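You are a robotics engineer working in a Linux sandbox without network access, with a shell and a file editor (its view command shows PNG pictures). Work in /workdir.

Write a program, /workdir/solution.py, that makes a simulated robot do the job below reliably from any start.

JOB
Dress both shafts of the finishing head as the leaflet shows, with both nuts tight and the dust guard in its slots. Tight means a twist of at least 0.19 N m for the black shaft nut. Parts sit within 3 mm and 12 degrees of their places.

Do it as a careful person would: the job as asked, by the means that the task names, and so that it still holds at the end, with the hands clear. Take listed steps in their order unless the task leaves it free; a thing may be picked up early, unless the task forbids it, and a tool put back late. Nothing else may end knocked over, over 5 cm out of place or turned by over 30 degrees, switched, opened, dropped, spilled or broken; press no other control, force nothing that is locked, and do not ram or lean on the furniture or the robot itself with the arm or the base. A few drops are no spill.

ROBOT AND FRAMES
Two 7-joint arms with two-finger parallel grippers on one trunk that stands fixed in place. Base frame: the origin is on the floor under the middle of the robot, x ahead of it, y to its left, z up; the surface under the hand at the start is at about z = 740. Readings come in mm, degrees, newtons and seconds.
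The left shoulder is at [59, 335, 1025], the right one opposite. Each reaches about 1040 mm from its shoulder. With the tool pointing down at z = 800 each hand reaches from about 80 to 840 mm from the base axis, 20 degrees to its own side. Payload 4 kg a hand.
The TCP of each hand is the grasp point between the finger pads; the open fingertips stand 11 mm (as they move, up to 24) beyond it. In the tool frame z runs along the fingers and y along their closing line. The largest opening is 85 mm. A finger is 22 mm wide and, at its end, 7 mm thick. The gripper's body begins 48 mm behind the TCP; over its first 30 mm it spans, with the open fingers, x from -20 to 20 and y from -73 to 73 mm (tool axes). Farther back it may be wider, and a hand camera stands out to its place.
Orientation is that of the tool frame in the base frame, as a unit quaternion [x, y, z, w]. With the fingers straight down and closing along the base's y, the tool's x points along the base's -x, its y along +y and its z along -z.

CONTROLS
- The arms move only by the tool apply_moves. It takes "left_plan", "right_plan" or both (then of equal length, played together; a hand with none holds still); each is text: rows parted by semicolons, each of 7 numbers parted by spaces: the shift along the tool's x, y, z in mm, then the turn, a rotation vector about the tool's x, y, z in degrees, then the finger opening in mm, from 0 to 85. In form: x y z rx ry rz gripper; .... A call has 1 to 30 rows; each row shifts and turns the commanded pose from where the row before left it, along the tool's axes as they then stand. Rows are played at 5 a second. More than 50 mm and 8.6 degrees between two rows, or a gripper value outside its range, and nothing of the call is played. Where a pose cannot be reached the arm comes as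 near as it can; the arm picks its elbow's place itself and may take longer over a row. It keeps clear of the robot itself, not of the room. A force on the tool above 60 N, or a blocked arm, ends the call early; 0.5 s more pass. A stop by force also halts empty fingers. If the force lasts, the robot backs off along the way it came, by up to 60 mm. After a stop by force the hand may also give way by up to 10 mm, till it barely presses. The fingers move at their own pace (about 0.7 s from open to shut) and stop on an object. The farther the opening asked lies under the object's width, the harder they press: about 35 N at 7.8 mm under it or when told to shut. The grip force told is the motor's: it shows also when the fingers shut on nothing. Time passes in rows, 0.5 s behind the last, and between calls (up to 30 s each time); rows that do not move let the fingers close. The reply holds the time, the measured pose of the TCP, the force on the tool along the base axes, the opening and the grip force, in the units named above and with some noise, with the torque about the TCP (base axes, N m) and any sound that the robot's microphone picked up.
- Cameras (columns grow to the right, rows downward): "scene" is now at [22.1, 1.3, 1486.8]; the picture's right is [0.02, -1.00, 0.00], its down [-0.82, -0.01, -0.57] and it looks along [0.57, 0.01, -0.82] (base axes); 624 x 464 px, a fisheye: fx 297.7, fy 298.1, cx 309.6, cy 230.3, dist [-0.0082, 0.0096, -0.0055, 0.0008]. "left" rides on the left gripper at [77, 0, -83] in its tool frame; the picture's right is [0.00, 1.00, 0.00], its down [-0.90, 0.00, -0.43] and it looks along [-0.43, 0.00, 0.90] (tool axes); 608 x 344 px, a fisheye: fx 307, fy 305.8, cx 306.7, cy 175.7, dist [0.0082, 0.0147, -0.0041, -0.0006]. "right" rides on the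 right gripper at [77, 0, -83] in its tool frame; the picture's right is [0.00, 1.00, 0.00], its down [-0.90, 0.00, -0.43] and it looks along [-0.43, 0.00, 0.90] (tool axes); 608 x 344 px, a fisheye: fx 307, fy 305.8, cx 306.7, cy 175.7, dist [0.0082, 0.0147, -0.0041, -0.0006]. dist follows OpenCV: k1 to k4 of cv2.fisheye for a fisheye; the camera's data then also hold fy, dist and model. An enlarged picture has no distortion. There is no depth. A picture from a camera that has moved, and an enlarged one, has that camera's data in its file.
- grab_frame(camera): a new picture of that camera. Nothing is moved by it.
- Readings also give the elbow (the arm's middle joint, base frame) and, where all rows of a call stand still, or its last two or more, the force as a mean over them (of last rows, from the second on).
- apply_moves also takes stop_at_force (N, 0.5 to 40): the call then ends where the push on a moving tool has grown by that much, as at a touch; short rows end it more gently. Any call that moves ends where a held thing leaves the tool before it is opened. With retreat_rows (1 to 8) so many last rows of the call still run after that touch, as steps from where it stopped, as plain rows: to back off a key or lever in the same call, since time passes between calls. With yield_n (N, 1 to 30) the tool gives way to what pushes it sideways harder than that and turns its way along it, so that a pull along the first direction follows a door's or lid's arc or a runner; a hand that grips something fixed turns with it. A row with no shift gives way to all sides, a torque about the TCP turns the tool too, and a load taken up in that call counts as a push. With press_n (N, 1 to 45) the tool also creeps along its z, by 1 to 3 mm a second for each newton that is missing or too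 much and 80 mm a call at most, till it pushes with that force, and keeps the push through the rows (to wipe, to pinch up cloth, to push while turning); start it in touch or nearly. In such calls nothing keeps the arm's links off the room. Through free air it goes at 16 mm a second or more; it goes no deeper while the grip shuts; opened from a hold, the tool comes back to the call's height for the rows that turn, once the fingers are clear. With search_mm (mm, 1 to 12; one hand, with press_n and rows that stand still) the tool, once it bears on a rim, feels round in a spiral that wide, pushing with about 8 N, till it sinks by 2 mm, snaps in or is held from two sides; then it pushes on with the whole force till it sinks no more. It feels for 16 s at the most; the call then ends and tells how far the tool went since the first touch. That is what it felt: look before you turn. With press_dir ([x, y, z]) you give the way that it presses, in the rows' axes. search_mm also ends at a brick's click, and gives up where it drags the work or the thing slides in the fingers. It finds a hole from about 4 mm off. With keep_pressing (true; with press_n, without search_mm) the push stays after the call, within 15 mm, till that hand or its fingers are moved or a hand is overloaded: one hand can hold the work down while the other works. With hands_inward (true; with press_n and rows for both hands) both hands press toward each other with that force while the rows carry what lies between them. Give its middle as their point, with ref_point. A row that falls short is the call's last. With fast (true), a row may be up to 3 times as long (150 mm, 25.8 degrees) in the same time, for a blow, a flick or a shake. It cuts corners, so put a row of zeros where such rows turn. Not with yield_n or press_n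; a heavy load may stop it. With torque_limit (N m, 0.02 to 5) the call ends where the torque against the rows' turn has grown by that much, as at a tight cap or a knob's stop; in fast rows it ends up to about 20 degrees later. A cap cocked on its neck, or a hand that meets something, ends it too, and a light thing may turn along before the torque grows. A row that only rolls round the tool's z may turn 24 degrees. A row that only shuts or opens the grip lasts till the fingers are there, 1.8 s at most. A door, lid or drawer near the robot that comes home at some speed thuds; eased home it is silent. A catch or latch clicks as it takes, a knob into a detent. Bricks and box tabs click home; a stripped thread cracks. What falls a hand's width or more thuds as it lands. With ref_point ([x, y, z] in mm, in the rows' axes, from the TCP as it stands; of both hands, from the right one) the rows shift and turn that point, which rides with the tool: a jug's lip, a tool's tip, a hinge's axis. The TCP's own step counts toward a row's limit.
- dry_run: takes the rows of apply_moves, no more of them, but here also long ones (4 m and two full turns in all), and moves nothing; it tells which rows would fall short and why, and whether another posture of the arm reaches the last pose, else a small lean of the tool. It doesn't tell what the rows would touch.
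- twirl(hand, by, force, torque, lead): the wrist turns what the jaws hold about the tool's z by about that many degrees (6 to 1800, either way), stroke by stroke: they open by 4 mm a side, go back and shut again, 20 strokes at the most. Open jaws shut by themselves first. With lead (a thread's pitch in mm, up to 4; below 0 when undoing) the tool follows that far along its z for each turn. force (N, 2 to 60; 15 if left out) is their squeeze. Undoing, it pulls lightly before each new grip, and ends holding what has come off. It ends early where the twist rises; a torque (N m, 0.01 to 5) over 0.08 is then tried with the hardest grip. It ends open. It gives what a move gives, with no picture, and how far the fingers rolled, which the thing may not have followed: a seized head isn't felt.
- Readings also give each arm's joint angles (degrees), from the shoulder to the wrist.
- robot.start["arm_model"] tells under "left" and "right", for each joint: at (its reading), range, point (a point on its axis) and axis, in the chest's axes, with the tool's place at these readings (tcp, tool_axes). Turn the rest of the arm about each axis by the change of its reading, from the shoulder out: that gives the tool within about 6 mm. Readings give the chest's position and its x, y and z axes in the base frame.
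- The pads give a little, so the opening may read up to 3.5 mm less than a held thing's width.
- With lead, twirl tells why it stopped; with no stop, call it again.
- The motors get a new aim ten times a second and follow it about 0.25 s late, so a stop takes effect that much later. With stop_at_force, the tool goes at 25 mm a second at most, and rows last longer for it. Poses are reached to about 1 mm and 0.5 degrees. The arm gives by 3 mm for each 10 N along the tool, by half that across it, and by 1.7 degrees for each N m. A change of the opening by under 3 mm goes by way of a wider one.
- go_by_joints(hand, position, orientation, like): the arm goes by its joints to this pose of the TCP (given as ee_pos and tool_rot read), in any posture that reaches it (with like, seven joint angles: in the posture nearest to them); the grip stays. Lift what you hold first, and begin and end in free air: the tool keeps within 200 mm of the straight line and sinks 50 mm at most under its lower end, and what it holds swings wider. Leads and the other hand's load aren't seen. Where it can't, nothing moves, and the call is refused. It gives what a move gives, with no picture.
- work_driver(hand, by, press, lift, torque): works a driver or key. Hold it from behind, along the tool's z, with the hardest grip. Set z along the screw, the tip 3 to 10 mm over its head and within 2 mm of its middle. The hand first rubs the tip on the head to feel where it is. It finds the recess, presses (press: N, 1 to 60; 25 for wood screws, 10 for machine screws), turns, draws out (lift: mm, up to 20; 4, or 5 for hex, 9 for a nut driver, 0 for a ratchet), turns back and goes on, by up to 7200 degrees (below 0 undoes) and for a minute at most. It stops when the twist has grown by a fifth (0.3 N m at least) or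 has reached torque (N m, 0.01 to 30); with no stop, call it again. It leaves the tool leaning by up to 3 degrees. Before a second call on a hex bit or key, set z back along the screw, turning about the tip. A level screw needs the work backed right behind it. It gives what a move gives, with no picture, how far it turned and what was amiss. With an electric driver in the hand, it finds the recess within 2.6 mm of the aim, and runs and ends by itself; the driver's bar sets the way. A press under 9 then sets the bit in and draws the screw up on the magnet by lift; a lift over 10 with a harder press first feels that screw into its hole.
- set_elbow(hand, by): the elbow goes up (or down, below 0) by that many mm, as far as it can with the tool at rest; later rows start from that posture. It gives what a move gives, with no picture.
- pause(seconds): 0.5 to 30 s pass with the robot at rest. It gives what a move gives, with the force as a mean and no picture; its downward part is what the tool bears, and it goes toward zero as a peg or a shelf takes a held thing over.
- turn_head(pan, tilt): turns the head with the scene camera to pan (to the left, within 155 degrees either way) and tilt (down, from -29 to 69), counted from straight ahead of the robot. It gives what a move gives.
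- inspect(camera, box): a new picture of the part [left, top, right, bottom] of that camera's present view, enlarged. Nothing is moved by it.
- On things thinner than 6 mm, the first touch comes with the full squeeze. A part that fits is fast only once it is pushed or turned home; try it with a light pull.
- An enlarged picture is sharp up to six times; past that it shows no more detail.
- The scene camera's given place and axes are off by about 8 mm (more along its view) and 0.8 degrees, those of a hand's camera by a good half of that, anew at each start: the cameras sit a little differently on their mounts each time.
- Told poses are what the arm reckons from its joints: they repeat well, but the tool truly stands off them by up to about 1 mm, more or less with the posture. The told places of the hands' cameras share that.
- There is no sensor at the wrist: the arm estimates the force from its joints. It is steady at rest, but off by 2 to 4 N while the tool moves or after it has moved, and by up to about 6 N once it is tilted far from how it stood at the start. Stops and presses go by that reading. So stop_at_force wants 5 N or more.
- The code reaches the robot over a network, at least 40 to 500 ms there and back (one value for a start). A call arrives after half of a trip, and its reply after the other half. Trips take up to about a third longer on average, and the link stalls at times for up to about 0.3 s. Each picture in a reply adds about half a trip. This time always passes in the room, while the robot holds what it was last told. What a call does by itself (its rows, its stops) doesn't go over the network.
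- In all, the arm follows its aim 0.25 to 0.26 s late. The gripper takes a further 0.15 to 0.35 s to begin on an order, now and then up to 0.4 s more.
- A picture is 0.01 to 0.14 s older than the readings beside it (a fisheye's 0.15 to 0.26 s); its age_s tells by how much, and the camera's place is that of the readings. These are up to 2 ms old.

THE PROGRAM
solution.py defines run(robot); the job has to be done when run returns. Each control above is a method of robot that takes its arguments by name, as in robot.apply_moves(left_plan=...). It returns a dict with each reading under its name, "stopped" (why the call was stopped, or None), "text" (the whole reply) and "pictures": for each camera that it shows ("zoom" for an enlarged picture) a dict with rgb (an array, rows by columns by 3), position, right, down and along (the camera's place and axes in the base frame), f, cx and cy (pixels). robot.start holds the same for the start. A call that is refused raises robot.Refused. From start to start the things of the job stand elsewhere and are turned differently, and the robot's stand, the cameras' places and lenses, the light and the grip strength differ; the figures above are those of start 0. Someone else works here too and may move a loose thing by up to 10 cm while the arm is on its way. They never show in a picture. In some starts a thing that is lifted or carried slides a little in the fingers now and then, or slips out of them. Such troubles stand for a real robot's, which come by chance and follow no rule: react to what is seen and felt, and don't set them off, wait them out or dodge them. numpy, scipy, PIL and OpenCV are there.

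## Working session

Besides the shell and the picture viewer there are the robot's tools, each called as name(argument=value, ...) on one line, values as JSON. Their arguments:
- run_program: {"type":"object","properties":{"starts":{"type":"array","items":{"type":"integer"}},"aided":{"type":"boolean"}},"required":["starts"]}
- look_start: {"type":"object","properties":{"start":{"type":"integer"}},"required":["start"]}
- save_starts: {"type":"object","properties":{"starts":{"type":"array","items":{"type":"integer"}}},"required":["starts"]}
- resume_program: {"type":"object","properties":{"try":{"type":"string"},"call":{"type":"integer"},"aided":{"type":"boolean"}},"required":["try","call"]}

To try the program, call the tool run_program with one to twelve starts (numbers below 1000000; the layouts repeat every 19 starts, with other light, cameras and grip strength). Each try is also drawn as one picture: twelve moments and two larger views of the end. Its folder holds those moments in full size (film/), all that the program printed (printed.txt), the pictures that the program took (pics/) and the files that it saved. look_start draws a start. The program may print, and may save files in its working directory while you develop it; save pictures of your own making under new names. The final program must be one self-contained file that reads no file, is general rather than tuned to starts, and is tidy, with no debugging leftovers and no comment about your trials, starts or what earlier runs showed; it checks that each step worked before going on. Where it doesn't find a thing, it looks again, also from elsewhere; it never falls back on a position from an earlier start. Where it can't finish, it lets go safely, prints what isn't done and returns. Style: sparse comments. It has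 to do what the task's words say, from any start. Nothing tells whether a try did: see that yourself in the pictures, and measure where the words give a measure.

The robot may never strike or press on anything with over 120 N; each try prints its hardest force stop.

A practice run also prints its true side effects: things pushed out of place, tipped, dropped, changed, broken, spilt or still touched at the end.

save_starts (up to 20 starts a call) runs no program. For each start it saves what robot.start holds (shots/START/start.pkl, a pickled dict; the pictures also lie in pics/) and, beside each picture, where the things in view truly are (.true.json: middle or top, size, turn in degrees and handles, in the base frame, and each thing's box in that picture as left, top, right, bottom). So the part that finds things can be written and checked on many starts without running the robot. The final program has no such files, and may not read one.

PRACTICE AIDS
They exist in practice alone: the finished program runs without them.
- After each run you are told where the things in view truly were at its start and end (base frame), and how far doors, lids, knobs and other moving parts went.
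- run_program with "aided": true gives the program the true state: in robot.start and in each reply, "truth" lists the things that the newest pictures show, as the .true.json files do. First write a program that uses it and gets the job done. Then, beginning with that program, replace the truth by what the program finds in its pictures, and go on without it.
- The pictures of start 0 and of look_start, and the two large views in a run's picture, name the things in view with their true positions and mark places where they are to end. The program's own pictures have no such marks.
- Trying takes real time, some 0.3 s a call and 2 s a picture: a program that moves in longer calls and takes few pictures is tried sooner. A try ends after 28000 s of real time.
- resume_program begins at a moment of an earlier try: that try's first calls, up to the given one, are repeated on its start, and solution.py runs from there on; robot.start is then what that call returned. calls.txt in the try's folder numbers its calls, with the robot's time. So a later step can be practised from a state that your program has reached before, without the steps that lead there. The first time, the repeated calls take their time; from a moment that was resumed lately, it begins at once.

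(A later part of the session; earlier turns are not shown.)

```bash
cd /workdir; ls; wc -l src/* dev/*.py; cat src/a_geom.py src/b_models.py
```

```text
__pycache__
dev
pics
runs
shots
solution.py
src
start0
  117 src/a_geom.py
  190 src/b_models.py
  225 src/c_fit.py
  236 src/d_arm.py
  186 src/e_bench.py
   71 dev/base.py
   61 dev/gfit.py
   15 dev/handgeo.py
   35 dev/headgeo.py
   38 dev/kin.py
   21 dev/lay.py
   29 dev/lib.py
    9 dev/mont.py
   50 dev/partgeo.py
   19 dev/t1.py
   17 dev/t10.py
   13 dev/t2.py
   16 dev/t3.py
   26 dev/t4.py
   22 dev/t5.py
   24 dev/t6.py
   22 dev/t7.py
   26 dev/t8.py
   18 dev/t9.py
   27 dev/tri.py
   67 dev/x1.py
   27 dev/x2.py
   40 dev/x3.py
   18 dev/xh.py
 1665 total
"""Dress both shafts of the finishing head, tighten the nuts and fit the dust guard."""
from dataclasses import dataclass, field

import cv2
import numpy as np
from scipy.spatial.transform import Rotation

UP = np.array([0.0, 0.0, 1.0])
SIDES = {'left': 1, 'right': -1}


# ---------------------------------------------------------------- geometry (mm, degrees)

def unit(v):
    return v / np.maximum(np.linalg.norm(v, axis=-1, keepdims=True), 1e-12)


def rot(vector):
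    return cv2.Rodrigues(np.radians(np.asarray(vector, float)))[0]


def rotvec(matrix):
    return Rotation.from_matrix(matrix).as_rotvec(degrees=True)


def wrap(angle, period=360):
    return (angle + period / 2) % period - period / 2


def angle_between(a, b):
    return np.degrees(np.arccos(np.clip(unit(a) @ unit(b), -1, 1)))


def bearing(v):
    return np.degrees(np.arctan2(v[1], v[0]))


def tipping(axis):
    """The least rotation that takes the vertical to this axis."""
    hinge = np.cross(UP, axis)
    if np.linalg.norm(hinge) < 1e-9:
        hinge = np.array([1.0, 0, 0])
    return rot(unit(hinge) * angle_between(UP, axis))


def attitude(heading, lean):
    """Tool axes with the camera toward heading and the fingers leaning that way too."""
    return rot([0, 0, heading]) @ rot([0, -lean, 0]) @ np.diag([1.0, -1, -1])


class Pose:
    def __init__(self, p=(0, 0, 0), axes=None):
        self.p = np.array(p, float)
        self.axes = np.eye(3) if axes is None else axes

    def __matmul__(self, other):
        return Pose(self.out(other.p), self.axes @ other.axes)

    def inv(self):
        return Pose(-self.p @ self.axes, self.axes.T)

    def out(self, points):
        return np.asarray(points, float) @ self.axes.T + self.p

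    def into(self, points):
        return (np.asarray(points, float) - self.p) @ self.axes

    def shifted(self, by):
        return Pose(self.p + by, self.axes)

    def toward(self, other, share):
        turn = rot(share * rotvec(self.axes.T @ other.axes))
        return Pose(self.p + share * (other.p - self.p), self.axes @ turn)

    def gap(self, other):
        return np.linalg.norm(self.p - other.p), np.linalg.norm(rotvec(self.axes.T @ other.axes))

    @property
    def z(self):
        return self.axes[:, 2]


def circle(radius, z, count, x=0.0, y=0.0):
    """Edge samples: rows of point and tangent."""
    a = (np.arange(count) + 0.3) * 2 * np.pi / count
    c, s = np.cos(a), np.sin(a)
    return np.c_[x + radius * c, y + radius * s, z + 0 * a, -s, c, 0 * a]


def segment(a, b, count):
    a, b = np.array(a, float), np.array(b, float)
    share = 0.08 + 0.84 * (np.arange(count) + 0.5) / count
    return np.c_[a + share[:, None] * (b - a), np.tile(unit(b - a), (count, 1))]


def rectangle(x, y, z, half_x, half_y, count):
    ends = [(x + i * half_x, y + j * half_y, z) for i, j in ((1, 1), (-1, 1), (-1, -1), (1, -1))]
    return np.vstack([segment(ends[k - 1], ends[k], count) for k in range(4)])


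def grid(xs, ys, zs):
    return np.stack(np.meshgrid(xs, ys, zs), -1).reshape(-1, 3).astype(float)


def corners(box):
    return grid(*zip(*box))


def box_distance(points, low, high):
    d = np.maximum(np.asarray(low) - points, points - np.asarray(high))
    return np.linalg.norm(np.maximum(d, 0), axis=-1) + np.minimum(d.max(-1), 0)


def cylinder_distance(points, radius, low, high):
    a = np.hypot(points[..., 0], points[..., 1]) - radius
    b = np.maximum(low - points[..., 2], points[..., 2] - high)
    return np.hypot(np.maximum(a, 0), np.maximum(b, 0)) + np.minimum(np.maximum(a, b), 0)


# ---------------------------------------------------------------- shapes of the kit

RAY_STEPS = np.array([0.7, 1.5, 3, 5, 8, 12, 17, 23, 30, 40])


@dataclass(eq=False)
class Kind:
    """A part turned about its z axis; its origin is the middle of its underside."""
    name: str
    colour: str
    profile: list                   # (radius, z) up the outside
    bore: float = 0                 # radius of a round hole; 0 for the square one
    marks: list = field(default_factory=list)
    rough: float = 0                # unevenness of the rim
    hub: bool = False               # gripped by a raised hub
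    reversible: bool = True

    def __post_init__(self):
        self.radii, self.levels = np.array(self.profile, float).T
        self.radius, self.height = self.radii.max(), self.levels[-1]
        self.grip_radius = self.radii[-1] if self.hub else self.radius
        self.grip_floor = self.levels[-2] if self.hub else 0.0
        self.middle = np.array([0, 0, self.height / 2])
        rings = [(r, z, self.rough if r > self.radius - 4 else 0) for r, z in self.profile]
        rings += [(r, z, 0) for r, z in self.marks]
        if self.bore:
            rings += [(self.bore + 0.7, z, 0) for z in (0, self.height)]
            rings += [(self.bore, z, 0) for z in (0.8, self.height - 0.8)]
        edges = [(circle(r, z, 24 if r < 12 else 40), rough) for r, z, rough in rings]
        self.edges = np.vstack([np.c_[e, np.full(len(e), rough)] for e, rough in edges])
        square = np.vstack([rectangle(0, 0, z, 6.7, 6.7, 10) for z in (0, self.height)])
        self.square = np.c_[square, np.zeros(len(square))]
        shell = self.profile + [(share * self.radii[0], 0) for share in (0.5, 0.75)]
        self.hull = np.vstack([circle(r, z, 20)[:, :3] for r, z in shell])

    def solid(self, points):
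        r, z = np.hypot(points[..., 0], points[..., 1]), points[..., 2]
        if self.bore:
            wall = r > self.bore + 0.9 * (abs(z - self.height / 2) > self.height / 2 - 0.8) + 0.1
        else:
            wall = abs(points[..., :2]).max(-1) > 6.8
        outer = np.interp(z, self.levels + 1e-3 * np.arange(len(self.levels)), self.radii)
        return wall & (r < outer - 0.1) & (z > 0.1) & (z < self.height - 0.1)

    def outline(self, eye, square=True):
        """Edge samples seen from eye: point, tangent, unevenness."""
        depth = abs(self.edges[:, 2] - self.height * (eye[2] > 0))
        edges = [self.edges[(depth < 0.1) | (depth > 1.1)]]     # a slim chamfer shows as one edge
        if square and not self.bore:
            edges.append(self.square)
        reach = np.hypot(*eye[:2])
        if reach > 2 * self.radius:
            low, high = self.levels[self.radii == self.radius][[0, -1]]
            for sign in (1, -1):
                turn = rot([0, 0, bearing(eye) + sign * np.degrees(np.arccos(self.radius / reach))])
                side = segment(turn @ [self.radius, 0, low], turn @ [self.radius, 0, high], 5)
                edges.append(np.c_[side, np.full(5, self.rough)])
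        edges = np.vstack(edges)
        rays = edges[:, None, :3] + RAY_STEPS[:, None] * unit(eye - edges[:, :3])[:, None]
        return edges[~self.solid(rays).any(1)]

    def round_outline(self, eye):
        return self.outline(eye, square=False)

    def distance(self, points):
        if not self.hub:
            return cylinder_distance(points, self.radius, 0, self.height)
        return np.minimum(cylinder_distance(points, self.radius, 0, self.grip_floor),
                          cylinder_distance(points, self.grip_radius, 0, self.height))


def puck(radius, height, chamfer):
    return [(radius - chamfer, 0), (radius, chamfer), (radius, height - chamfer), (radius - chamfer, height)]


def wheel(name, colour, radius, thickness, marks=(), rough=0.0):
    profile = puck(radius, thickness, 3) + [(16, thickness), (16, thickness + 12)]
    return Kind(name, colour, profile, marks=[(16, 0), *marks], rough=rough, hub=True, reversible=False)


FLANGE = Kind('steel flange', 'steel', puck(24, 9, 0.9), bore=9.1)
SPACER = Kind('orange spacer', 'orange', puck(16, 12, 0.8), bore=9)
RED = Kind('red scouring drum', 'red', puck(29, 32, 1), marks=[(16, 0), (16, 32)])
BLUE = Kind('blue scouring drum', 'blue', puck(29, 32, 1), marks=[(16, 0), (16, 32)])
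BRASS = Kind('brass edge burnisher', 'brass', puck(27, 18, 1), marks=[(16, 0), (16, 18)])
BRISTLE = wheel('black bristle wheel', 'dark', 51, 20, [(30, 0), (30, 20.8)], 1.0)
MOP = wheel('white cloth mop', 'cream', 47, 18, [(r, z) for r in (24, 32, 40) for z in (0, 18)], 1.0)
FELT = wheel('green felt wheel', 'green', 40, 16)
NUT = Kind('black shaft nut', 'dark', [(12, 0), (12, 4), (17.6, 4), (17.6, 15.2), (17, 16)], bore=5.2,
           rough=0.4, reversible=False)

# The leaflet's steps 2 to 9: what goes on the left (scour) and the right (polish) shaft.
STEPS = [(FLANGE, FLANGE), (RED, BRISTLE), (SPACER, SPACER), (BLUE, MOP),
         (SPACER, SPACER), (BRASS, FELT), (FLANGE, FLANGE), (NUT, NUT)]
KIT = [kind for step in STEPS for kind in step]

# The head's frame: on the board midway between the shafts, x toward the guard.
SHAFT_Y, COLLAR_Z = 68, 40
SQUARE_TOP = {'left': 160, 'right': 168}
STUD = 21.3
SLOT_X, SLOT_Y, SLOT_Z = 59, 50, 28
BOARD = ((-160, -360, -14), (140, 360, 0))
PLATE = ((-51, -125, 0), (67, 125, 8))
HOUSING = ((-33, -105, 0), (33, 105, 34))
TABLE = ((-220, -1200, -54), (600, 400, -14))
TRAY = ((50, -640, -14), (420, -390, 12))
TABLE_Z = BOARD[0][2]
GUARD = ((-2.5, -100, 0), (2.5, 100, 105))
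LEAFLET_STAND = ((0, -211, 0), (200, 211, 301))       # along the leaning sheet, with its back leg
LEAFLET_LEAN = 30.5


def head_outline(eye):
    edges, blockers = [], []
    for side, sign in SIDES.items():
        y, top = sign * SHAFT_Y, SQUARE_TOP[side]
        edges += [circle(20, COLLAR_Z, 40, y=y), circle(4, top + STUD, 20, y=y),
                  rectangle(0, y, top, 6, 6, 4),
                  rectangle(SLOT_X, sign * SLOT_Y, SLOT_Z, 6.6, 12.1, 5),
                  rectangle(SLOT_X, sign * SLOT_Y, SLOT_Z, 2.4, 8.2, 5)]
        edges += [segment((i, y + j, COLLAR_Z), (i, y + j, top), 10) for i in (-6, 6) for j in (-6, 6)]
        blockers += [((-5.8, y - 5.8, 0), (5.8, y + 5.8, top - 0.1)),
                     ((-4.5, y - 4.5, 0), (4.5, y + 4.5, top + STUD - 1))]
    edges = np.vstack(edges)
    rays = edges[:, None, :3] + np.arange(2, 170, 4)[:, None] * unit(eye - edges[:, :3])[:, None]
    hidden = np.any([(box_distance(rays, *box) < 0).any(1) for box in blockers], axis=0)
    return np.c_[edges, np.zeros(len(edges))][~hidden]


def leaflet_outline(eye):
    ends = [(0, y, z) for y, z in ((-211, 0), (211, 0), (211, 301), (-211, 301))]
    return np.c_[np.vstack([segment(ends[k - 1], ends[k], 40) for k in range(4)]), np.ones(160)]


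def station_outline(eye):
    tops = [rectangle(*np.mean(box, 0)[:2], box[1][2], *np.ptp(box, axis=0)[:2] / 2, count)
            for box, count in ((BOARD, 40), (PLATE, 12))]
    edges = np.vstack(tops)
    return np.vstack([np.c_[edges, np.full(len(edges), 0.5)], head_outline(eye)])


# ---------------------------------------------------------------- shape of the hand

PAD_HALF = 11


def finger_tip(opening):
    """How far the fingertips stand beyond the TCP."""
    return np.sqrt(57.5 ** 2 - (opening / 2 - 5.5) ** 2) - 33


def finger_corners(opening, sign):
    tip = finger_tip(opening)
    pad = grid([-12, 12], sign * (opening / 2 + np.array([-0.5, 8])), [tip + 1, tip - 38])
    link = grid([-14, 14], sign * (opening / 2 + np.array([0, 30])), [tip - 38, tip - 50])
    return np.vstack([pad, link])


def box_points(xs, ys, zs, spacing):
    """Rows of point and radius over the faces of a box."""
    points = grid(*[np.linspace(a, b, 2 + int(abs(b - a) / spacing - 1e-6)) for a, b in (xs, ys, zs)])
    faces = ((points == points.min(0)) | (points == points.max(0))).any(1)
    return np.c_[points[faces], np.zeros(faces.sum())]


def finger_points(opening):
    tip, y = finger_tip(opening), opening / 2
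    one = np.vstack([box_points((-PAD_HALF, PAD_HALF), (y, y + 7.5), (tip - 7, tip), 7.5),
                     box_points((-PAD_HALF, PAD_HALF), (y, y + 13), (tip - 38, tip - 8), 10)])
    return np.vstack([one, one * [1, -1, 1, 1]])


def body_points(opening):
    tip, y = finger_tip(opening), opening / 2
    knuckles = np.array([(0, y + 14, tip - 48, 16), (0, y / 2 + 37, -52, 15), (0, y / 2 + 20, -50, 20),
                         (0, y / 4 + 48, -76, 15)])
    palm = box_points((-20, 20), (-36, 36), (-100, -49), 11)
    camera = box_points((-12, 12), (-12, 12), (-12, 12), 9)
    camera[:, :3] = Pose([82, 0, -94], rot([0, -25, 0])).out(camera[:, :3])
    rest = [(0, 0, -z, 40) for z in range(130, 250, 28)] + [(0, 0, -270, 50), (0, 0, -310, 55)]
    rest += [(36 * np.cos(a), 36 * np.sin(a), -103, 3) for a in np.arange(14) * np.pi / 7]
    rest += [(-40, 0, -94, 19), (-40, 0, -108, 19), (45, 0, -116, 7), (58, 0, -109, 7)]
    rest += [(56, side, -148, 19) for side in (-30, 0, 30)]
    return np.vstack([knuckles, knuckles * [1, -1, 1, 1], palm, camera, rest])


def load_points(kind, held):
    return np.c_[held.out(kind.hull), np.zeros(len(kind.hull))]
```

```bash
cd /workdir; cat src/c_fit.py
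```

```text
# ---------------------------------------------------------------- fitting shapes to pictures

def told_pose(picture):
    axes = np.column_stack([picture['right'], picture['down'], picture['along']])
    return Pose(picture['position'], Rotation.from_matrix(axes).as_matrix())


class View:
    """A picture with its camera's told pose and that pose's error, mount; hidden lists what is in the way."""

    def __init__(self, picture, told, mount, hidden=()):
        self.picture, self.rgb, self.f = picture, picture['rgb'], picture['f']
        self.told, self.mount = told, mount
        self.tone = cv2.GaussianBlur(np.log(self.rgb.astype(np.float32) + 30), (0, 0), 0.9)
        self.open = np.zeros(self.rgb.shape[:2], np.uint8)
        self.open[3:-3, 3:-3] = 1
        self.maps = {}
        for points in hidden:
            self.paint(self.open, points)

    def paint(self, mask, points):
        """Clear the hull of these points in a mask."""
        pixels = np.clip(self.project(points), -9000, 9000)
        cv2.fillConvexPoly(mask, cv2.convexHull(np.round(pixels).astype(np.int32)), 0)

    @property
    def camera(self):
        return self.told @ self.mount

    def project(self, points):
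        return project(self.picture, self.camera.into(points))

    def shows(self, pixels):
        at = np.clip(np.round(pixels).astype(int), 0, np.array(self.open.shape[::-1]) - 1)
        return self.open[at[..., 1], at[..., 0]] > 0

    def scale(self, point):
        return self.f / self.camera.into(point)[2]

    def sample(self, image, pixels):
        at = pixels.astype(np.float32)
        return cv2.remap(image, at[..., 0], at[..., 1], cv2.INTER_LINEAR, borderMode=cv2.BORDER_REPLICATE)

    def trace(self, outline, pose):
        """The samples of an outline that are in sight: points, pixels, normals, unevenness."""
        edges = outline(pose.into(self.camera.p))
        points = pose.out(edges[:, :3])
        pixels = self.project(points)
        along = unit(self.project(points + 0.01 * edges[:, 3:6] @ pose.axes.T) - pixels)
        keep = self.shows(pixels)
        return points[keep], pixels[keep], np.c_[along[:, 1], -along[:, 0]][keep], edges[keep, 6]

    def nearest_edges(self, pixels, normals, spread):
        """Offset along each normal to the likeliest edge, and that edge's strength (0 to 1)."""
        steps = np.arange(-np.ceil(2 * spread.max()) - 2, np.ceil(2 * spread.max()) + 2.1, 0.5)
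        line = pixels[:, None] + steps[None, :, None] * normals[:, None]
        aside = 1.5 * normals[:, None, ::-1] * [1, -1]
        tone = sum(self.sample(self.tone, line + k * aside) for k in (-1, 0, 1)) / 3
        slope = np.linalg.norm(tone[:, 2:] - tone[:, :-2], axis=2)
        before, here, after = slope[:, :-2], slope[:, 1:-1], slope[:, 2:]
        strength = np.where((here > before) & (here >= after), here ** 2 / (here ** 2 + 0.05 ** 2), 0)
        steps = steps[2:-2]
        best = np.arange(len(pixels)), (strength * np.exp(-0.5 * (steps / spread[:, None]) ** 2)).argmax(1)
        bend = np.minimum(before[best] - 2 * here[best] + after[best], -1e-9)
        return steps[best[1]] + np.clip(0.25 * (before[best] - after[best]) / bend, -0.5, 0.5), strength[best]

    def responses(self, shrink):
        """Edge strength across eight directions in a shrunken picture."""
        if shrink in self.maps:
            return self.maps[shrink]
        small = cv2.resize(self.tone, None, fx=shrink, fy=shrink, interpolation=cv2.INTER_AREA)
        small = cv2.GaussianBlur(small, (0, 0), 0.6)
        gx, gy = cv2.Sobel(small, -1, 1, 0) / 8, cv2.Sobel(small, -1, 0, 1) / 8
        slopes = [np.linalg.norm(gx * np.cos(a) + gy * np.sin(a), axis=2) for a in np.arange(8) * np.pi / 8]
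        maps = [np.maximum(slopes[k] - 1.3 * slopes[k - 4], 0) for k in range(8)]
        self.maps[shrink] = [cv2.GaussianBlur(m / (m + 0.05), (0, 0), 0.8).astype(np.float32) for m in maps]
        return self.maps[shrink]


def project(picture, local):
    x, y, z = np.moveaxis(local, -1, 0)
    if 'dist' not in picture:
        gain = 1 / np.maximum(z, 1e-3)
    else:
        r = np.maximum(np.hypot(x, y), 1e-9)
        t = np.arctan2(r, z)
        gain = t * np.polyval([*picture['dist'][::-1], 1], t * t) / r
    return np.stack([picture['cx'] + picture['f'] * x * gain,
                     picture['cy'] + picture.get('fy', picture['f']) * y * gain], -1)


def match(view, outline, poses, radius, density):
    """Slide each pose's outline up to radius mm across the picture; the best fit first."""
    shrink = 1 / max(1, round(2 * view.scale(poses[0].p) / density) / 2)
    reach = int(radius * view.scale(poses[0].p) * shrink) + 1
    maps = [np.pad(m, reach) for m in view.responses(shrink)]
    found = []
    for pose in poses:
        points, pixels, normals, _ = view.trace(outline, pose)
        if len(pixels) < 20:
            continue
        bins = np.round(np.arctan2(normals[:, 1], normals[:, 0]) * 8 / np.pi).astype(int) % 8
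        total = np.zeros((2 * reach + 1,) * 2, np.float32)
        for (u, v), k in zip(np.round((pixels + 0.5) * shrink - 0.5).astype(int), bins):
            patch = maps[k][v:v + 2 * reach + 1, u:u + 2 * reach + 1]
            if patch.shape == total.shape:
                total += patch
        v, u = np.unravel_index(total.argmax(), total.shape)
        middle, camera = points.mean(0), view.camera
        ray = middle - camera.p + camera.axes[:, :2] @ [u - reach, v - reach] / shrink / view.scale(middle)
        moved = camera.p + ray * (middle[2] - camera.p[2]) / ray[2] - middle
        found.append((total[v, u] / len(pixels), pose.shifted(moved)))
    return [pose for _, pose in sorted(found, key=lambda item: -item[0])]


def refine(views, outline, pose, spreads, slack=(5, 5, 5, 20, 20, 20), mount_slack=None):
    """Pull a pose (and the camera's mount) onto the pictures' edges, searching spreads mm far.

    slack is how far the pose may stray, in mm and degrees along the base axes."""
    size = 6 if mount_slack is None else 12
    prior = 1 / np.r_[slack, () if mount_slack is None else mount_slack] ** 2
    moved = np.zeros(size)
    for spread in spreads:
        rows, offsets, widths, strengths = [], [], [], []
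        for view in views:
            points, pixels, normals, rough = view.trace(outline, pose)
            if len(points) == 0:
                continue
            camera = view.camera
            local, scale = camera.into(points), view.scale(points.mean(0))
            width = np.maximum(np.hypot(spread, rough) * scale, 1.0)
            offset, strength = view.nearest_edges(pixels, normals, width)
            pull = np.c_[normals, -(normals * local[:, :2]).sum(1) / local[:, 2]] * view.f / local[:, 2:]
            world = pull @ camera.axes.T
            rows.append(np.c_[world, np.radians(np.cross(points - pose.p, world)),
                              -pull, -np.radians(np.cross(local, pull))][:, :size])
            offsets.append(offset), widths.append(width), strengths.append(strength)
        if not rows:
            break
        rows, offsets, widths, strengths = map(np.concatenate, (rows, offsets, widths, strengths))
        step = np.zeros(size)
        for _ in range(4):
            miss = (offsets - rows @ step) / widths
            weight = strengths / widths ** 2 / (1 + 2 * miss ** 2) ** 2
            step = np.linalg.solve((rows.T * weight) @ rows + np.diag(prior),
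                                   (rows.T * weight) @ offsets - prior * moved)
        moved += step
        pose = Pose(pose.p + step[:3], rot(step[3:6]) @ pose.axes)
        if mount_slack is not None:
            mount = views[0].mount @ Pose(step[6:9], rot(step[9:]))
            for view in views:
                view.mount = mount
    return pose


def support(view, outline, pose, spread=0.25):
    """The share of an outline that the picture bears out."""
    points, pixels, normals, rough = view.trace(outline, pose)
    if len(points) < 20:
        return 0.0
    width = np.maximum(np.hypot(spread, rough) * view.scale(points.mean(0)), 1.0)
    offset, strength = view.nearest_edges(pixels, normals, width)
    return float(np.mean(strength * np.exp(-0.5 * (offset / width) ** 2)))


def converge(first, last, count):
    return np.geomspace(first, last, count)


def settle(views, kind, pose, slack=(5, 5, 5, 20, 20, 20), square=True):
    """Refine a part's pose, with the turn of its square hole if asked; returns (support, pose)."""
    pose = refine(views, kind.round_outline, pose, converge(1.5, 0.4, 6), slack)
    outline = kind.outline if square else kind.round_outline
    if square and not kind.bore:
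        face = kind.square[40:] if pose.into(views[-1].camera.p)[2] > 0 else kind.square[:40]
        turns = [pose @ Pose(axes=rot([0, 0, a])) for a in range(-45, 45, 2)]
        pose = max(turns, key=lambda turned: support(views[-1], lambda eye: face, turned, 0.35))
    pose = refine(views, outline, pose, converge(0.5, 0.25, 4), slack)
    return np.mean([support(view, outline, pose) for view in views]), pose


def cone(tilts):
    """Directions at these angles from the vertical, about 15 degrees apart."""
    return [rot([0, 0, a]) @ rot([0, tilt, 0]) @ UP for tilt in tilts
            for a in np.linspace(0, 360, max(1, round(22 * np.sin(np.radians(tilt)))), endpoint=False)]


def floor_height(points):
    """The height of what lies under these points, leaving its very edge aside."""
    height = np.full(points.shape[:-1], float(TABLE_Z))
    for low, high in (BOARD, PLATE, HOUSING):
        height[(abs(points - np.add(low, high) / 2) < np.subtract(high, low) / 2 - 3)[..., :2].all(-1)] = high[2]
    return height


def lay(view, kind, pose):
    """Move a part along its line of sight till it rests on the bench."""
    ray = pose.out(kind.middle) - view.camera.p
    shifts = (np.arange(70, TABLE_Z, -1.0) - pose.out(kind.middle)[2])[:, None] * ray / ray[2]
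    points = pose.out(kind.hull) + shifts[:, None]
    return pose.shifted(shifts[((points[..., 2] - floor_height(points)).min(1) < 0.5).argmax()])


def triangulate(views, kind, pose):
    """Move a part along the last view's line of sight to where the first view shows it."""
    other = match(views[0], kind.round_outline, [pose], 8, 1.5)
    if not other:
        return pose
    near, far = views[-1].camera.p, views[0].camera.p
    rays = np.c_[pose.out(kind.middle) - near, far - other[0].out(kind.middle)]
    return pose.shifted((np.linalg.lstsq(rays, far - near, rcond=None)[0][0] - 1) * rays[:, 0])


def locate(views, kind, middle, radius, axes):
    """Find a part within radius of middle, its axis near one of axes; returns (support, pose)."""
    guesses = [Pose(middle, tipping(axis)) @ Pose(-kind.middle) for axis in axes]
    guesses = [lay(views[-1], kind, guess) for guess in guesses]
    poses = [lay(views[-1], kind, pose) for pose in match(views[-1], kind.round_outline, guesses, radius, 1.2)[:5]]
    if len(views) > 1 and len(axes) > 1:
        poses += [triangulate(views, kind, pose) for pose in poses[:3]]
    slack = (4, 4, 3, 20, 20, 20) if len(axes) > 1 else (4, 4, 0.3, 0.1, 0.1, 20)
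    fits = [settle(views, kind, pose, slack, square=False) for pose in poses]
    return max(fits, key=lambda fit: fit[0], default=(0.0, None))
```

```bash
cd /workdir; cat src/d_arm.py
```

```text
# ---------------------------------------------------------------- the robot

class Trouble(Exception):
    """A step did not work out."""


class Link:
    """The robot and its newest readings."""

    def __init__(self, robot):
        self.robot, self.readings = robot, dict(robot.start)

    def __call__(self, control, **arguments):
        try:
            reply = getattr(self.robot, control)(**arguments)
        except self.robot.Refused as refusal:
            raise Trouble(f'{control} was refused: {refusal}') from refusal
        if 'left_ee_pos' in reply:
            self.readings = reply
        return reply


class Chain:
    """An arm's kinematics in the base frame; it takes the least joint motion, as the robot does."""

    def __init__(self, start, side):
        model = start['arm_model'][side]
        chest = Pose(start['chest position'], np.array(start['chest axes']).T)
        self.zero, self.limits = np.array(model['at']), np.array(model['range'])
        self.points, self.axes = chest.out(model['point']), unit(np.array(model['axis']) @ chest.axes.T)
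        self.tool = chest @ Pose(model['tcp'], Rotation.from_matrix(np.array(model['tool_axes']).T).as_matrix())
        self.shoulder = self.points[1]

    def forward(self, joints):
        turn, shift, points, axes = np.eye(3), np.zeros(3), [], []
        for point, axis, angle in zip(self.points, self.axes, joints - self.zero):
            points.append(turn @ point + shift), axes.append(turn @ axis)
            turn = turn @ rot(axis * angle)
            shift = points[-1] - turn @ point
        return Pose(shift, turn) @ self.tool, np.array(points), np.array(axes)

    def step(self, joints, target):
        for _ in range(8):
            tool, points, axes = self.forward(joints)
            error = np.r_[(target.p - tool.p) / 1000, cv2.Rodrigues(target.axes @ tool.axes.T)[0][:, 0]]
            if abs(error).max() < 1e-3:
                return joints
            jacobian = np.vstack([np.cross(axes, tool.p - points).T / 1000, axes.T])
            change = np.degrees(jacobian.T @ np.linalg.solve(jacobian @ jacobian.T + 1e-5 * np.eye(6), error))
            joints = joints + change * min(1, 15 / abs(change).max())
        return None

    def slack(self, joints):
        """Degrees left to the nearest joint end or to a straight elbow."""
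        return np.minimum(np.minimum(joints - self.limits[:, 0], self.limits[:, 1] - joints).min(), joints[3] - 14)

    def follow(self, joints, poses):
        """The joints after passing through poses, or None where the arm cannot."""
        floor = min(4, self.slack(joints) - 1)
        for pose in poses:
            joints = self.step(joints, pose)
            if joints is None or self.slack(joints) < floor:
                return None
        return joints

    def posture(self, target):
        """Joints for a tool pose with the elbow up, or None."""
        wrist = target.out([0, 0, -310]) - self.shoulder
        if not 280 < np.linalg.norm(wrist) < 725:
            return None
        swing = self.axes[0, 2] * bearing(wrist)
        joints = np.array([swing, 30, 0, 80, 0, 50, 0], float)
        start = self.forward(joints)[0]
        for share in np.linspace(0.125, 1, 8):
            joints = self.step(joints, start.toward(target, share))
            if joints is None:
                return None
        return joints if self.slack(joints) > 6 else None


def between(start, waypoints, shift, turn):
    """Poses along straight legs, at most shift mm and turn degrees apart."""
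    poses = []
    for end in waypoints:
        far, wide = start.gap(end)
        count = int(np.ceil(max(far / shift, wide / turn, 1e-6)))
        poses += [start.toward(end, (k + 1) / count) for k in range(count)]
        start = end
    return poses


def plan_text(start, poses, opening):
    rows = []
    for pose in poses:
        step = start.inv() @ pose
        rows.append(' '.join(f'{value:.3f}' for value in (*step.p, *rotvec(step.axes), opening)))
        start = pose
    return ';'.join(rows)


class Eye:
    """A camera; frame is where it finds the finishing head in the base frame."""

    def __init__(self, link, name):
        self.link, self.name = link, name
        self.frame, self.mount = Pose(), Pose()
        self.wide = link.robot.start['pictures'][name]

    def view(self, picture):
        return View(picture, self.frame.inv() @ told_pose(picture), self.mount)

    def camera(self):
        return self.frame.inv() @ told_pose(self.wide) @ self.mount

    def glance(self):
        self.wide = self.link('grab_frame', camera=self.name)['pictures'][self.name]
        return self.view(self.wide)

    def look(self, points):
        """An enlarged picture that holds these points."""
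        pixels = project(self.wide, self.camera().into(points))
        size = np.array(self.wide['rgb'].shape[1::-1])
        low = np.clip(pixels.min(0), 0, size - 40)
        high = np.clip(pixels.max(0), low + 40, size)
        reply = self.link('inspect', camera=self.name, box=[int(v) for v in (*low, *high)])
        return self.view(reply['pictures']['zoom'])

    def look_at(self, point, radius):
        return self.look(point + radius * np.vstack([self.camera().axes.T[:2], -self.camera().axes.T[:2]]))


READING_NOISE = np.diag([0.4, 0.4, 0.4, 0.15, 0.15, 0.15]) ** 2


class Arm(Eye):
    """An arm with its hand camera. Its poses are in the finishing head's frame."""

    def __init__(self, link, side):
        super().__init__(link, side)
        self.sign, self.chain = SIDES[side], Chain(link.robot.start, side)
        self.lens = self.measured.inv() @ told_pose(self.wide)
        self.opening = 85.0
        self.anchor()

    def reading(self, name):
        return self.link.readings[f'{self.name}_{name}']

    @property
    def measured(self):
        return Pose(self.reading('ee_pos'), Rotation.from_quat(self.reading('tool_rot')).as_matrix())

    @property
    def pose(self):
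        return self.frame.inv() @ self.measured

    @property
    def aim(self):
        return self.frame.inv() @ self.commanded

    @property
    def joints(self):
        return np.array(self.reading('joint angles'))

    @property
    def shoulder(self):
        return self.frame.into(self.chain.shoulder)

    def view(self, picture):
        tool = self.frame.inv() @ Pose(self.measured.p, told_pose(picture).axes @ self.lens.axes.T)
        fingers = [tool.out(finger_corners(self.reading('width'), sign)) for sign in (1, -1)]
        return View(picture, tool @ self.lens, self.mount, fingers)

    def camera(self):
        return self.pose @ self.lens @ self.mount

    def follow(self, joints, start, waypoints):
        return self.chain.follow(joints, [self.frame @ pose for pose in between(start, waypoints, 60, 12)])

    def anchor(self):
        self.commanded, self.doubt = self.measured, READING_NOISE

    def rest(self):
        """Let the arm settle in free air and weigh its reading against the reckoned command."""
        self.link('pause', seconds=0.5)
        old, seen = self.commanded, self.measured
        far, wide = old.gap(seen)
        if far > 4 or wide > 1.5:
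            return self.anchor()
        gain = self.doubt @ np.linalg.inv(self.doubt + READING_NOISE)
        step = gain @ np.r_[seen.p - old.p, rotvec(seen.axes @ old.axes.T)]
        self.commanded = Pose(old.p + step[:3], rot(step[3:]) @ old.axes)
        self.doubt = self.doubt - gain @ self.doubt + 0.1 * READING_NOISE

    def advance(self, commanded):
        lever = np.eye(6)
        lever[:3, 3:] = np.radians(np.cross(np.eye(3), commanded.p - self.commanded.p)).T
        self.commanded, self.doubt = commanded, lever @ self.doubt @ lever.T

    def play(self, poses, **options):
        """Play rows through these poses; the reply of the last call."""
        poses = [self.frame @ pose for pose in poses]
        for rows in (poses[k:k + 30] for k in range(0, len(poses), 30)):
            plan = plan_text(self.commanded, rows, self.opening)
            reply = self.link('apply_moves', **{f'{self.name}_plan': plan}, **options)
            if "on the row's line" in (reply['stopped'] or ''):
                line = between(self.commanded, rows, 0.3, 1)
                self.advance(min(line, key=lambda pose: np.linalg.norm(pose.p - self.measured.p)))
            elif reply['stopped'] or 'out of reach' in reply['text'] or {'press_n', 'yield_n'} & set(options):
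                self.anchor()
            else:
                self.advance(rows[-1])
            if reply['stopped']:
                break
        return reply

    def glide(self, *waypoints, speed=1.0):
        """Move along straight legs, easing in and out of each."""
        start, poses = self.aim, []
        for end in waypoints:
            far, wide = start.gap(end)
            length = max(far / 48, wide / 8.3) / speed
            count = int(np.ceil(length)) + (2 if length > 1 else 1 if length > 0.1 else 0) or 1
            pace = np.minimum(np.minimum(np.arange(count) + 0.5, count - np.arange(count) - 0.5) / 2, 1)
            poses += [start.toward(end, share) for share in np.cumsum(pace) / pace.sum()]
            start = end
        return self.play(poses)

    def feel(self, target, force):
        """Go slowly to target; whether something stopped the hand on the way."""
        return bool(self.play(between(self.aim, [target], 5, 3), stop_at_force=force)['stopped'])

    def grip(self, opening):
        self.opening = float(np.clip(opening, 0, 85))
        return self.play([self.aim])
```

```bash
cd /workdir; cat src/e_bench.py
```

```text
# ---------------------------------------------------------------- what is on the bench

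# Colours beside the board's wood: log red/green, log blue/green, their tolerance, range of log brightness.
PALETTE = {
    'wood': (0, 0, 0.06, -0.7, 0.25), 'table': (-0.26, 0.22, 0.035, -0.4, 0.2),
    'teal': (-0.62, 0.32, 0.1, -0.8, 0), 'yellow': (0, -1.1, 0.15, -0.4, 0.3),
    'steel': (-0.16, 0.26, 0.035, -0.1, 0.7), 'dark': (-0.14, 0.27, 0.05, -1.3, -0.5),
    'cream': (-0.11, 0.14, 0.035, 0, 0.5), 'orange': (0.36, -0.38, 0.1, -0.5, 0.15),
    'red': (0.7, 0.1, 0.12, -1.2, -0.5), 'blue': (-0.62, 0.7, 0.11, -0.8, -0.2),
    'brass': (0.06, -0.56, 0.08, -0.6, 0.35), 'green': (-0.68, -0.18, 0.11, -0.6, 0.05),
}
# How a part may lie, each with its handicap: flat, leaning, on edge, upside down.
ATTITUDES = [([UP], 0), (cone([0, 14, 28, 42, 56]), 0.04), (cone([75, 90]), 0.1), (cone([180, 165, 150]), 0.15)]


def shades(view):
    """Log red/green, log blue/green and log brightness of each pixel."""
    level = np.log(cv2.GaussianBlur(view.rgb.astype(np.float32), (0, 0), 1) + 12)
    return np.dstack([level[..., 0] - level[..., 1], level[..., 2] - level[..., 1], level[..., 1]])


def wood_shade(view, shade):
    pixels = view.project(grid(np.arange(-150, 135, 5), np.arange(-350, 350, 5), [0]))
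    seen = view.sample(shade, pixels[None])[0][view.shows(pixels)]
    wood = seen[(abs(seen[:, 0] - 0.15) < 0.13) & (abs(seen[:, 1] + 0.25) < 0.14)]
    return np.median(wood, 0) if len(wood) > 60 else np.array([0.15, -0.25, 4.95])


def colour_labels(view):
    """Each pixel's index in the palette, or -1."""
    shade = shades(view)
    red, blue, light = np.moveaxis(shade - wood_shade(view, shade), -1, 0)
    costs = np.array([((red - r) ** 2 + (blue - b) ** 2) / width ** 2 + ((light - np.clip(light, low, high)) / 0.1) ** 2
                      for r, b, width, low, high in PALETTE.values()])
    return np.where(costs.min(0) < 9, costs.argmin(0), -1)


def colour_share(view, mask, kind, pose):
    """How much of a part's outer face shows its colour."""
    top = pose.into(view.camera.p)[2] > kind.height / 2
    radius = (kind.radius + kind.bore) / 2 if kind.bore else kind.radius - 6
    pixels = view.project(pose.out(circle(radius, top * (kind.grip_floor or kind.height), 30)[:, :3]))
    return view.sample(mask.astype(np.float32), pixels[None])[0].mean()


def identify(views, mask, kind, middle, radius, enough):
    """The best (credit, pose) for a part near middle; mask holds its colour in the last view."""
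    best = 0.0, None
    for axes, handicap in ATTITUDES[:3 if kind.reversible else 4]:
        fit, pose = locate(views, kind, middle, radius, axes)
        if fit - handicap > best[0] and colour_share(views[-1], mask, kind, pose) > 0.4:
            best = fit - handicap, pose
        if best[0] > enough - handicap:
            break
    return best


@dataclass(eq=False)
class Part:
    kind: Kind
    pose: Pose
    credit: float = 0.0             # how well and how lately it was seen
    failures: int = 0

    @property
    def middle(self):
        return self.pose.out(self.kind.middle)


class Bench:
    """Where things are, in the finishing head's frame."""

    def __init__(self):
        self.parts = []
        self.stacks = {side: [] for side in SIDES}
        self.guard = None
        self.leaflet = None

    def seat(self, side):
        return COLLAR_Z + sum(part.kind.height for part in self.stacks[side])

    def fitted(self):
        return [part for stack in self.stacks.values() for part in stack]

    def loose(self, kind):
        return [part for part in self.parts if part.kind is kind]

    def wanted(self, kind):
        return KIT.count(kind) - sum(part.kind is kind for part in self.fitted())

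    def blinds(self):
        """Hulls of what hides or mimics the parts."""
        hulls = [corners(TRAY), self.leaflet.out(corners(LEAFLET_STAND)), self.guard.out(corners(GUARD))]
        for side, sign in SIDES.items():
            hulls.append(circle(21, COLLAR_Z, 12, y=sign * SHAFT_Y)[:, :3])
            hulls.append(grid([-7, 7], sign * SHAFT_Y + np.array([-7, 7]), [COLLAR_Z, SQUARE_TOP[side] + STUD]))
        return hulls + [part.pose.out(1.04 * part.kind.hull) for part in self.fitted()]

    def survey(self, view):
        """Note the loose parts that a picture shows, and return them."""
        labels, free, seen = colour_labels(view), view.open.copy(), []
        beyond = np.ones_like(free)
        view.paint(beyond, corners(((TABLE[0][0], -700, TABLE_Z), (400, TABLE[1][1], 20))))
        free[beyond > 0] = 0
        for hull in self.blinds():
            view.paint(free, hull)
        xs, ys = np.arange(-230, 340, 2.0), np.arange(-600, 420, 2.0)
        plane = grid(xs, ys, [5])
        pixels = view.project(plane).reshape(len(ys), len(xs), 2)
        inside = view.shows(pixels)
        for kind in sorted(set(KIT), key=lambda kind: (-kind.radius, kind.name)):
            mask = labels == list(PALETTE).index(kind.colour)
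            size = int(kind.radius) // 2 * 2 + 1
            disc = cv2.getStructuringElement(cv2.MORPH_ELLIPSE, (size, size)).astype(np.float32)
            flat = view.sample((mask & (free > 0)).astype(np.float32), pixels) * inside
            fill = cv2.filter2D(flat, -1, disc / disc.sum(), borderType=cv2.BORDER_CONSTANT)
            for _ in range(self.wanted(kind) and self.wanted(kind) + 5):
                if fill.max() < 0.3:
                    break
                middle = plane[fill.argmax()]
                fill[np.linalg.norm(plane - middle, axis=1).reshape(fill.shape) < 1.6 * kind.radius] = 0
                if view.shows(view.project(middle + circle(0.8 * kind.radius, 0, 12)[:, :3])).mean() < 0.8:
                    continue
                credit, pose = identify([view], mask, kind, middle, 0.4 * kind.radius + 4, 0.66)
                if credit > 0.4:
                    view.paint(free, pose.out(1.06 * kind.hull))
                    seen.append(self.note(kind, pose, credit))
        return [part for part in seen if part in self.parts]

    def note(self, kind, pose, credit):
        """Take a sighting in; beyond the kit's count, the least credible part of that kind goes."""
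        near = [part for part in self.loose(kind) if np.linalg.norm(part.middle - pose.out(kind.middle)) < 30]
        part = near[0] if near else Part(kind, pose)
        if credit >= part.credit:
            part.pose, part.credit = pose, credit
        if not near:
            self.parts.append(part)
            if len(self.loose(kind)) > self.wanted(kind):
                self.parts.remove(min(self.loose(kind), key=lambda other: other.credit))
        return part

    def age(self):
        for part in self.parts:
            part.credit *= 0.6

    def obstacles(self, skip):
        """Each obstacle's bounding corners and distance function, with a margin for what is unsure."""
        boxes = [(Pose(), TABLE, 0), (Pose(), (np.add(BOARD[0], -1.5), np.add(BOARD[1], (1.5, 1.5, 0))), 0),
                 (Pose(), PLATE, 2), (Pose(), HOUSING, 2), (Pose(), TRAY, 5),
                 (Pose(), ((-60, -1200, -14), (600, TRAY[0][1], 160)), 0),
                 (Pose(), ((SLOT_X - 7, -SLOT_Y - 12, 0), (SLOT_X + 7, SLOT_Y + 12, SLOT_Z)), 1),
                 (self.leaflet, LEAFLET_STAND, 8)]
        boxes += [(Pose([0, sign * SHAFT_Y, 0]), ((-6, -6, 0), (6, 6, SQUARE_TOP[side] + STUD)), 2)
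                  for side, sign in SIDES.items()]
        if skip is not GUARD:
            boxes.append((self.guard, GUARD, 4))
        found = [(pose.out(corners(box)), lambda points, pose=pose, box=box, margin=margin:
                  box_distance(pose.into(points), *box) - margin) for pose, box, margin in boxes]
        found += [(part.pose.out(part.kind.hull), lambda points, part=part, margin=2 * (part in self.parts):
                   part.kind.distance(part.pose.into(points)) - margin)
                  for part in self.parts + self.fitted() if part is not skip]
        return found

    def clearance(self, poses, points, skip=None, cap=12):
        """For each tool pose, the room left round these points (rows of x, y, z, radius), cap at most."""
        placed = np.array([pose.out(points[:, :3]) for pose in poses])
        room = np.full(placed.shape[:2], float(cap))
        radii = np.broadcast_to(points[:, 3], room.shape)
        reach = (radii + cap + 8)[..., None]
        low, high = placed - reach, placed + reach
        for hull, distance in self.obstacles(skip):
            near = ((high > hull.min(0)) & (low < hull.max(0))).all(-1)
            if near.any():
                room[near] = np.minimum(room[near], distance(placed[near]) - radii[near])
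        return room.min(1)


def find_leaflet(view):
    lean = rot([0, LEAFLET_LEAN, 0])
    guesses = [Pose([230, 90, TABLE_Z], rot([0, 0, turn]) @ lean) for turn in range(-21, 22, 3)]
    poses = [refine([view], leaflet_outline, pose, converge(8, 1, 10), (30, 30, 1, 0.3, 0.3, 5))
             for pose in match(view, leaflet_outline, guesses, 160, 0.2)[:4]]
    best = max(poses, key=lambda pose: support(view, leaflet_outline, pose), default=None)
    return best if best and support(view, leaflet_outline, best) > 0.5 else None
```

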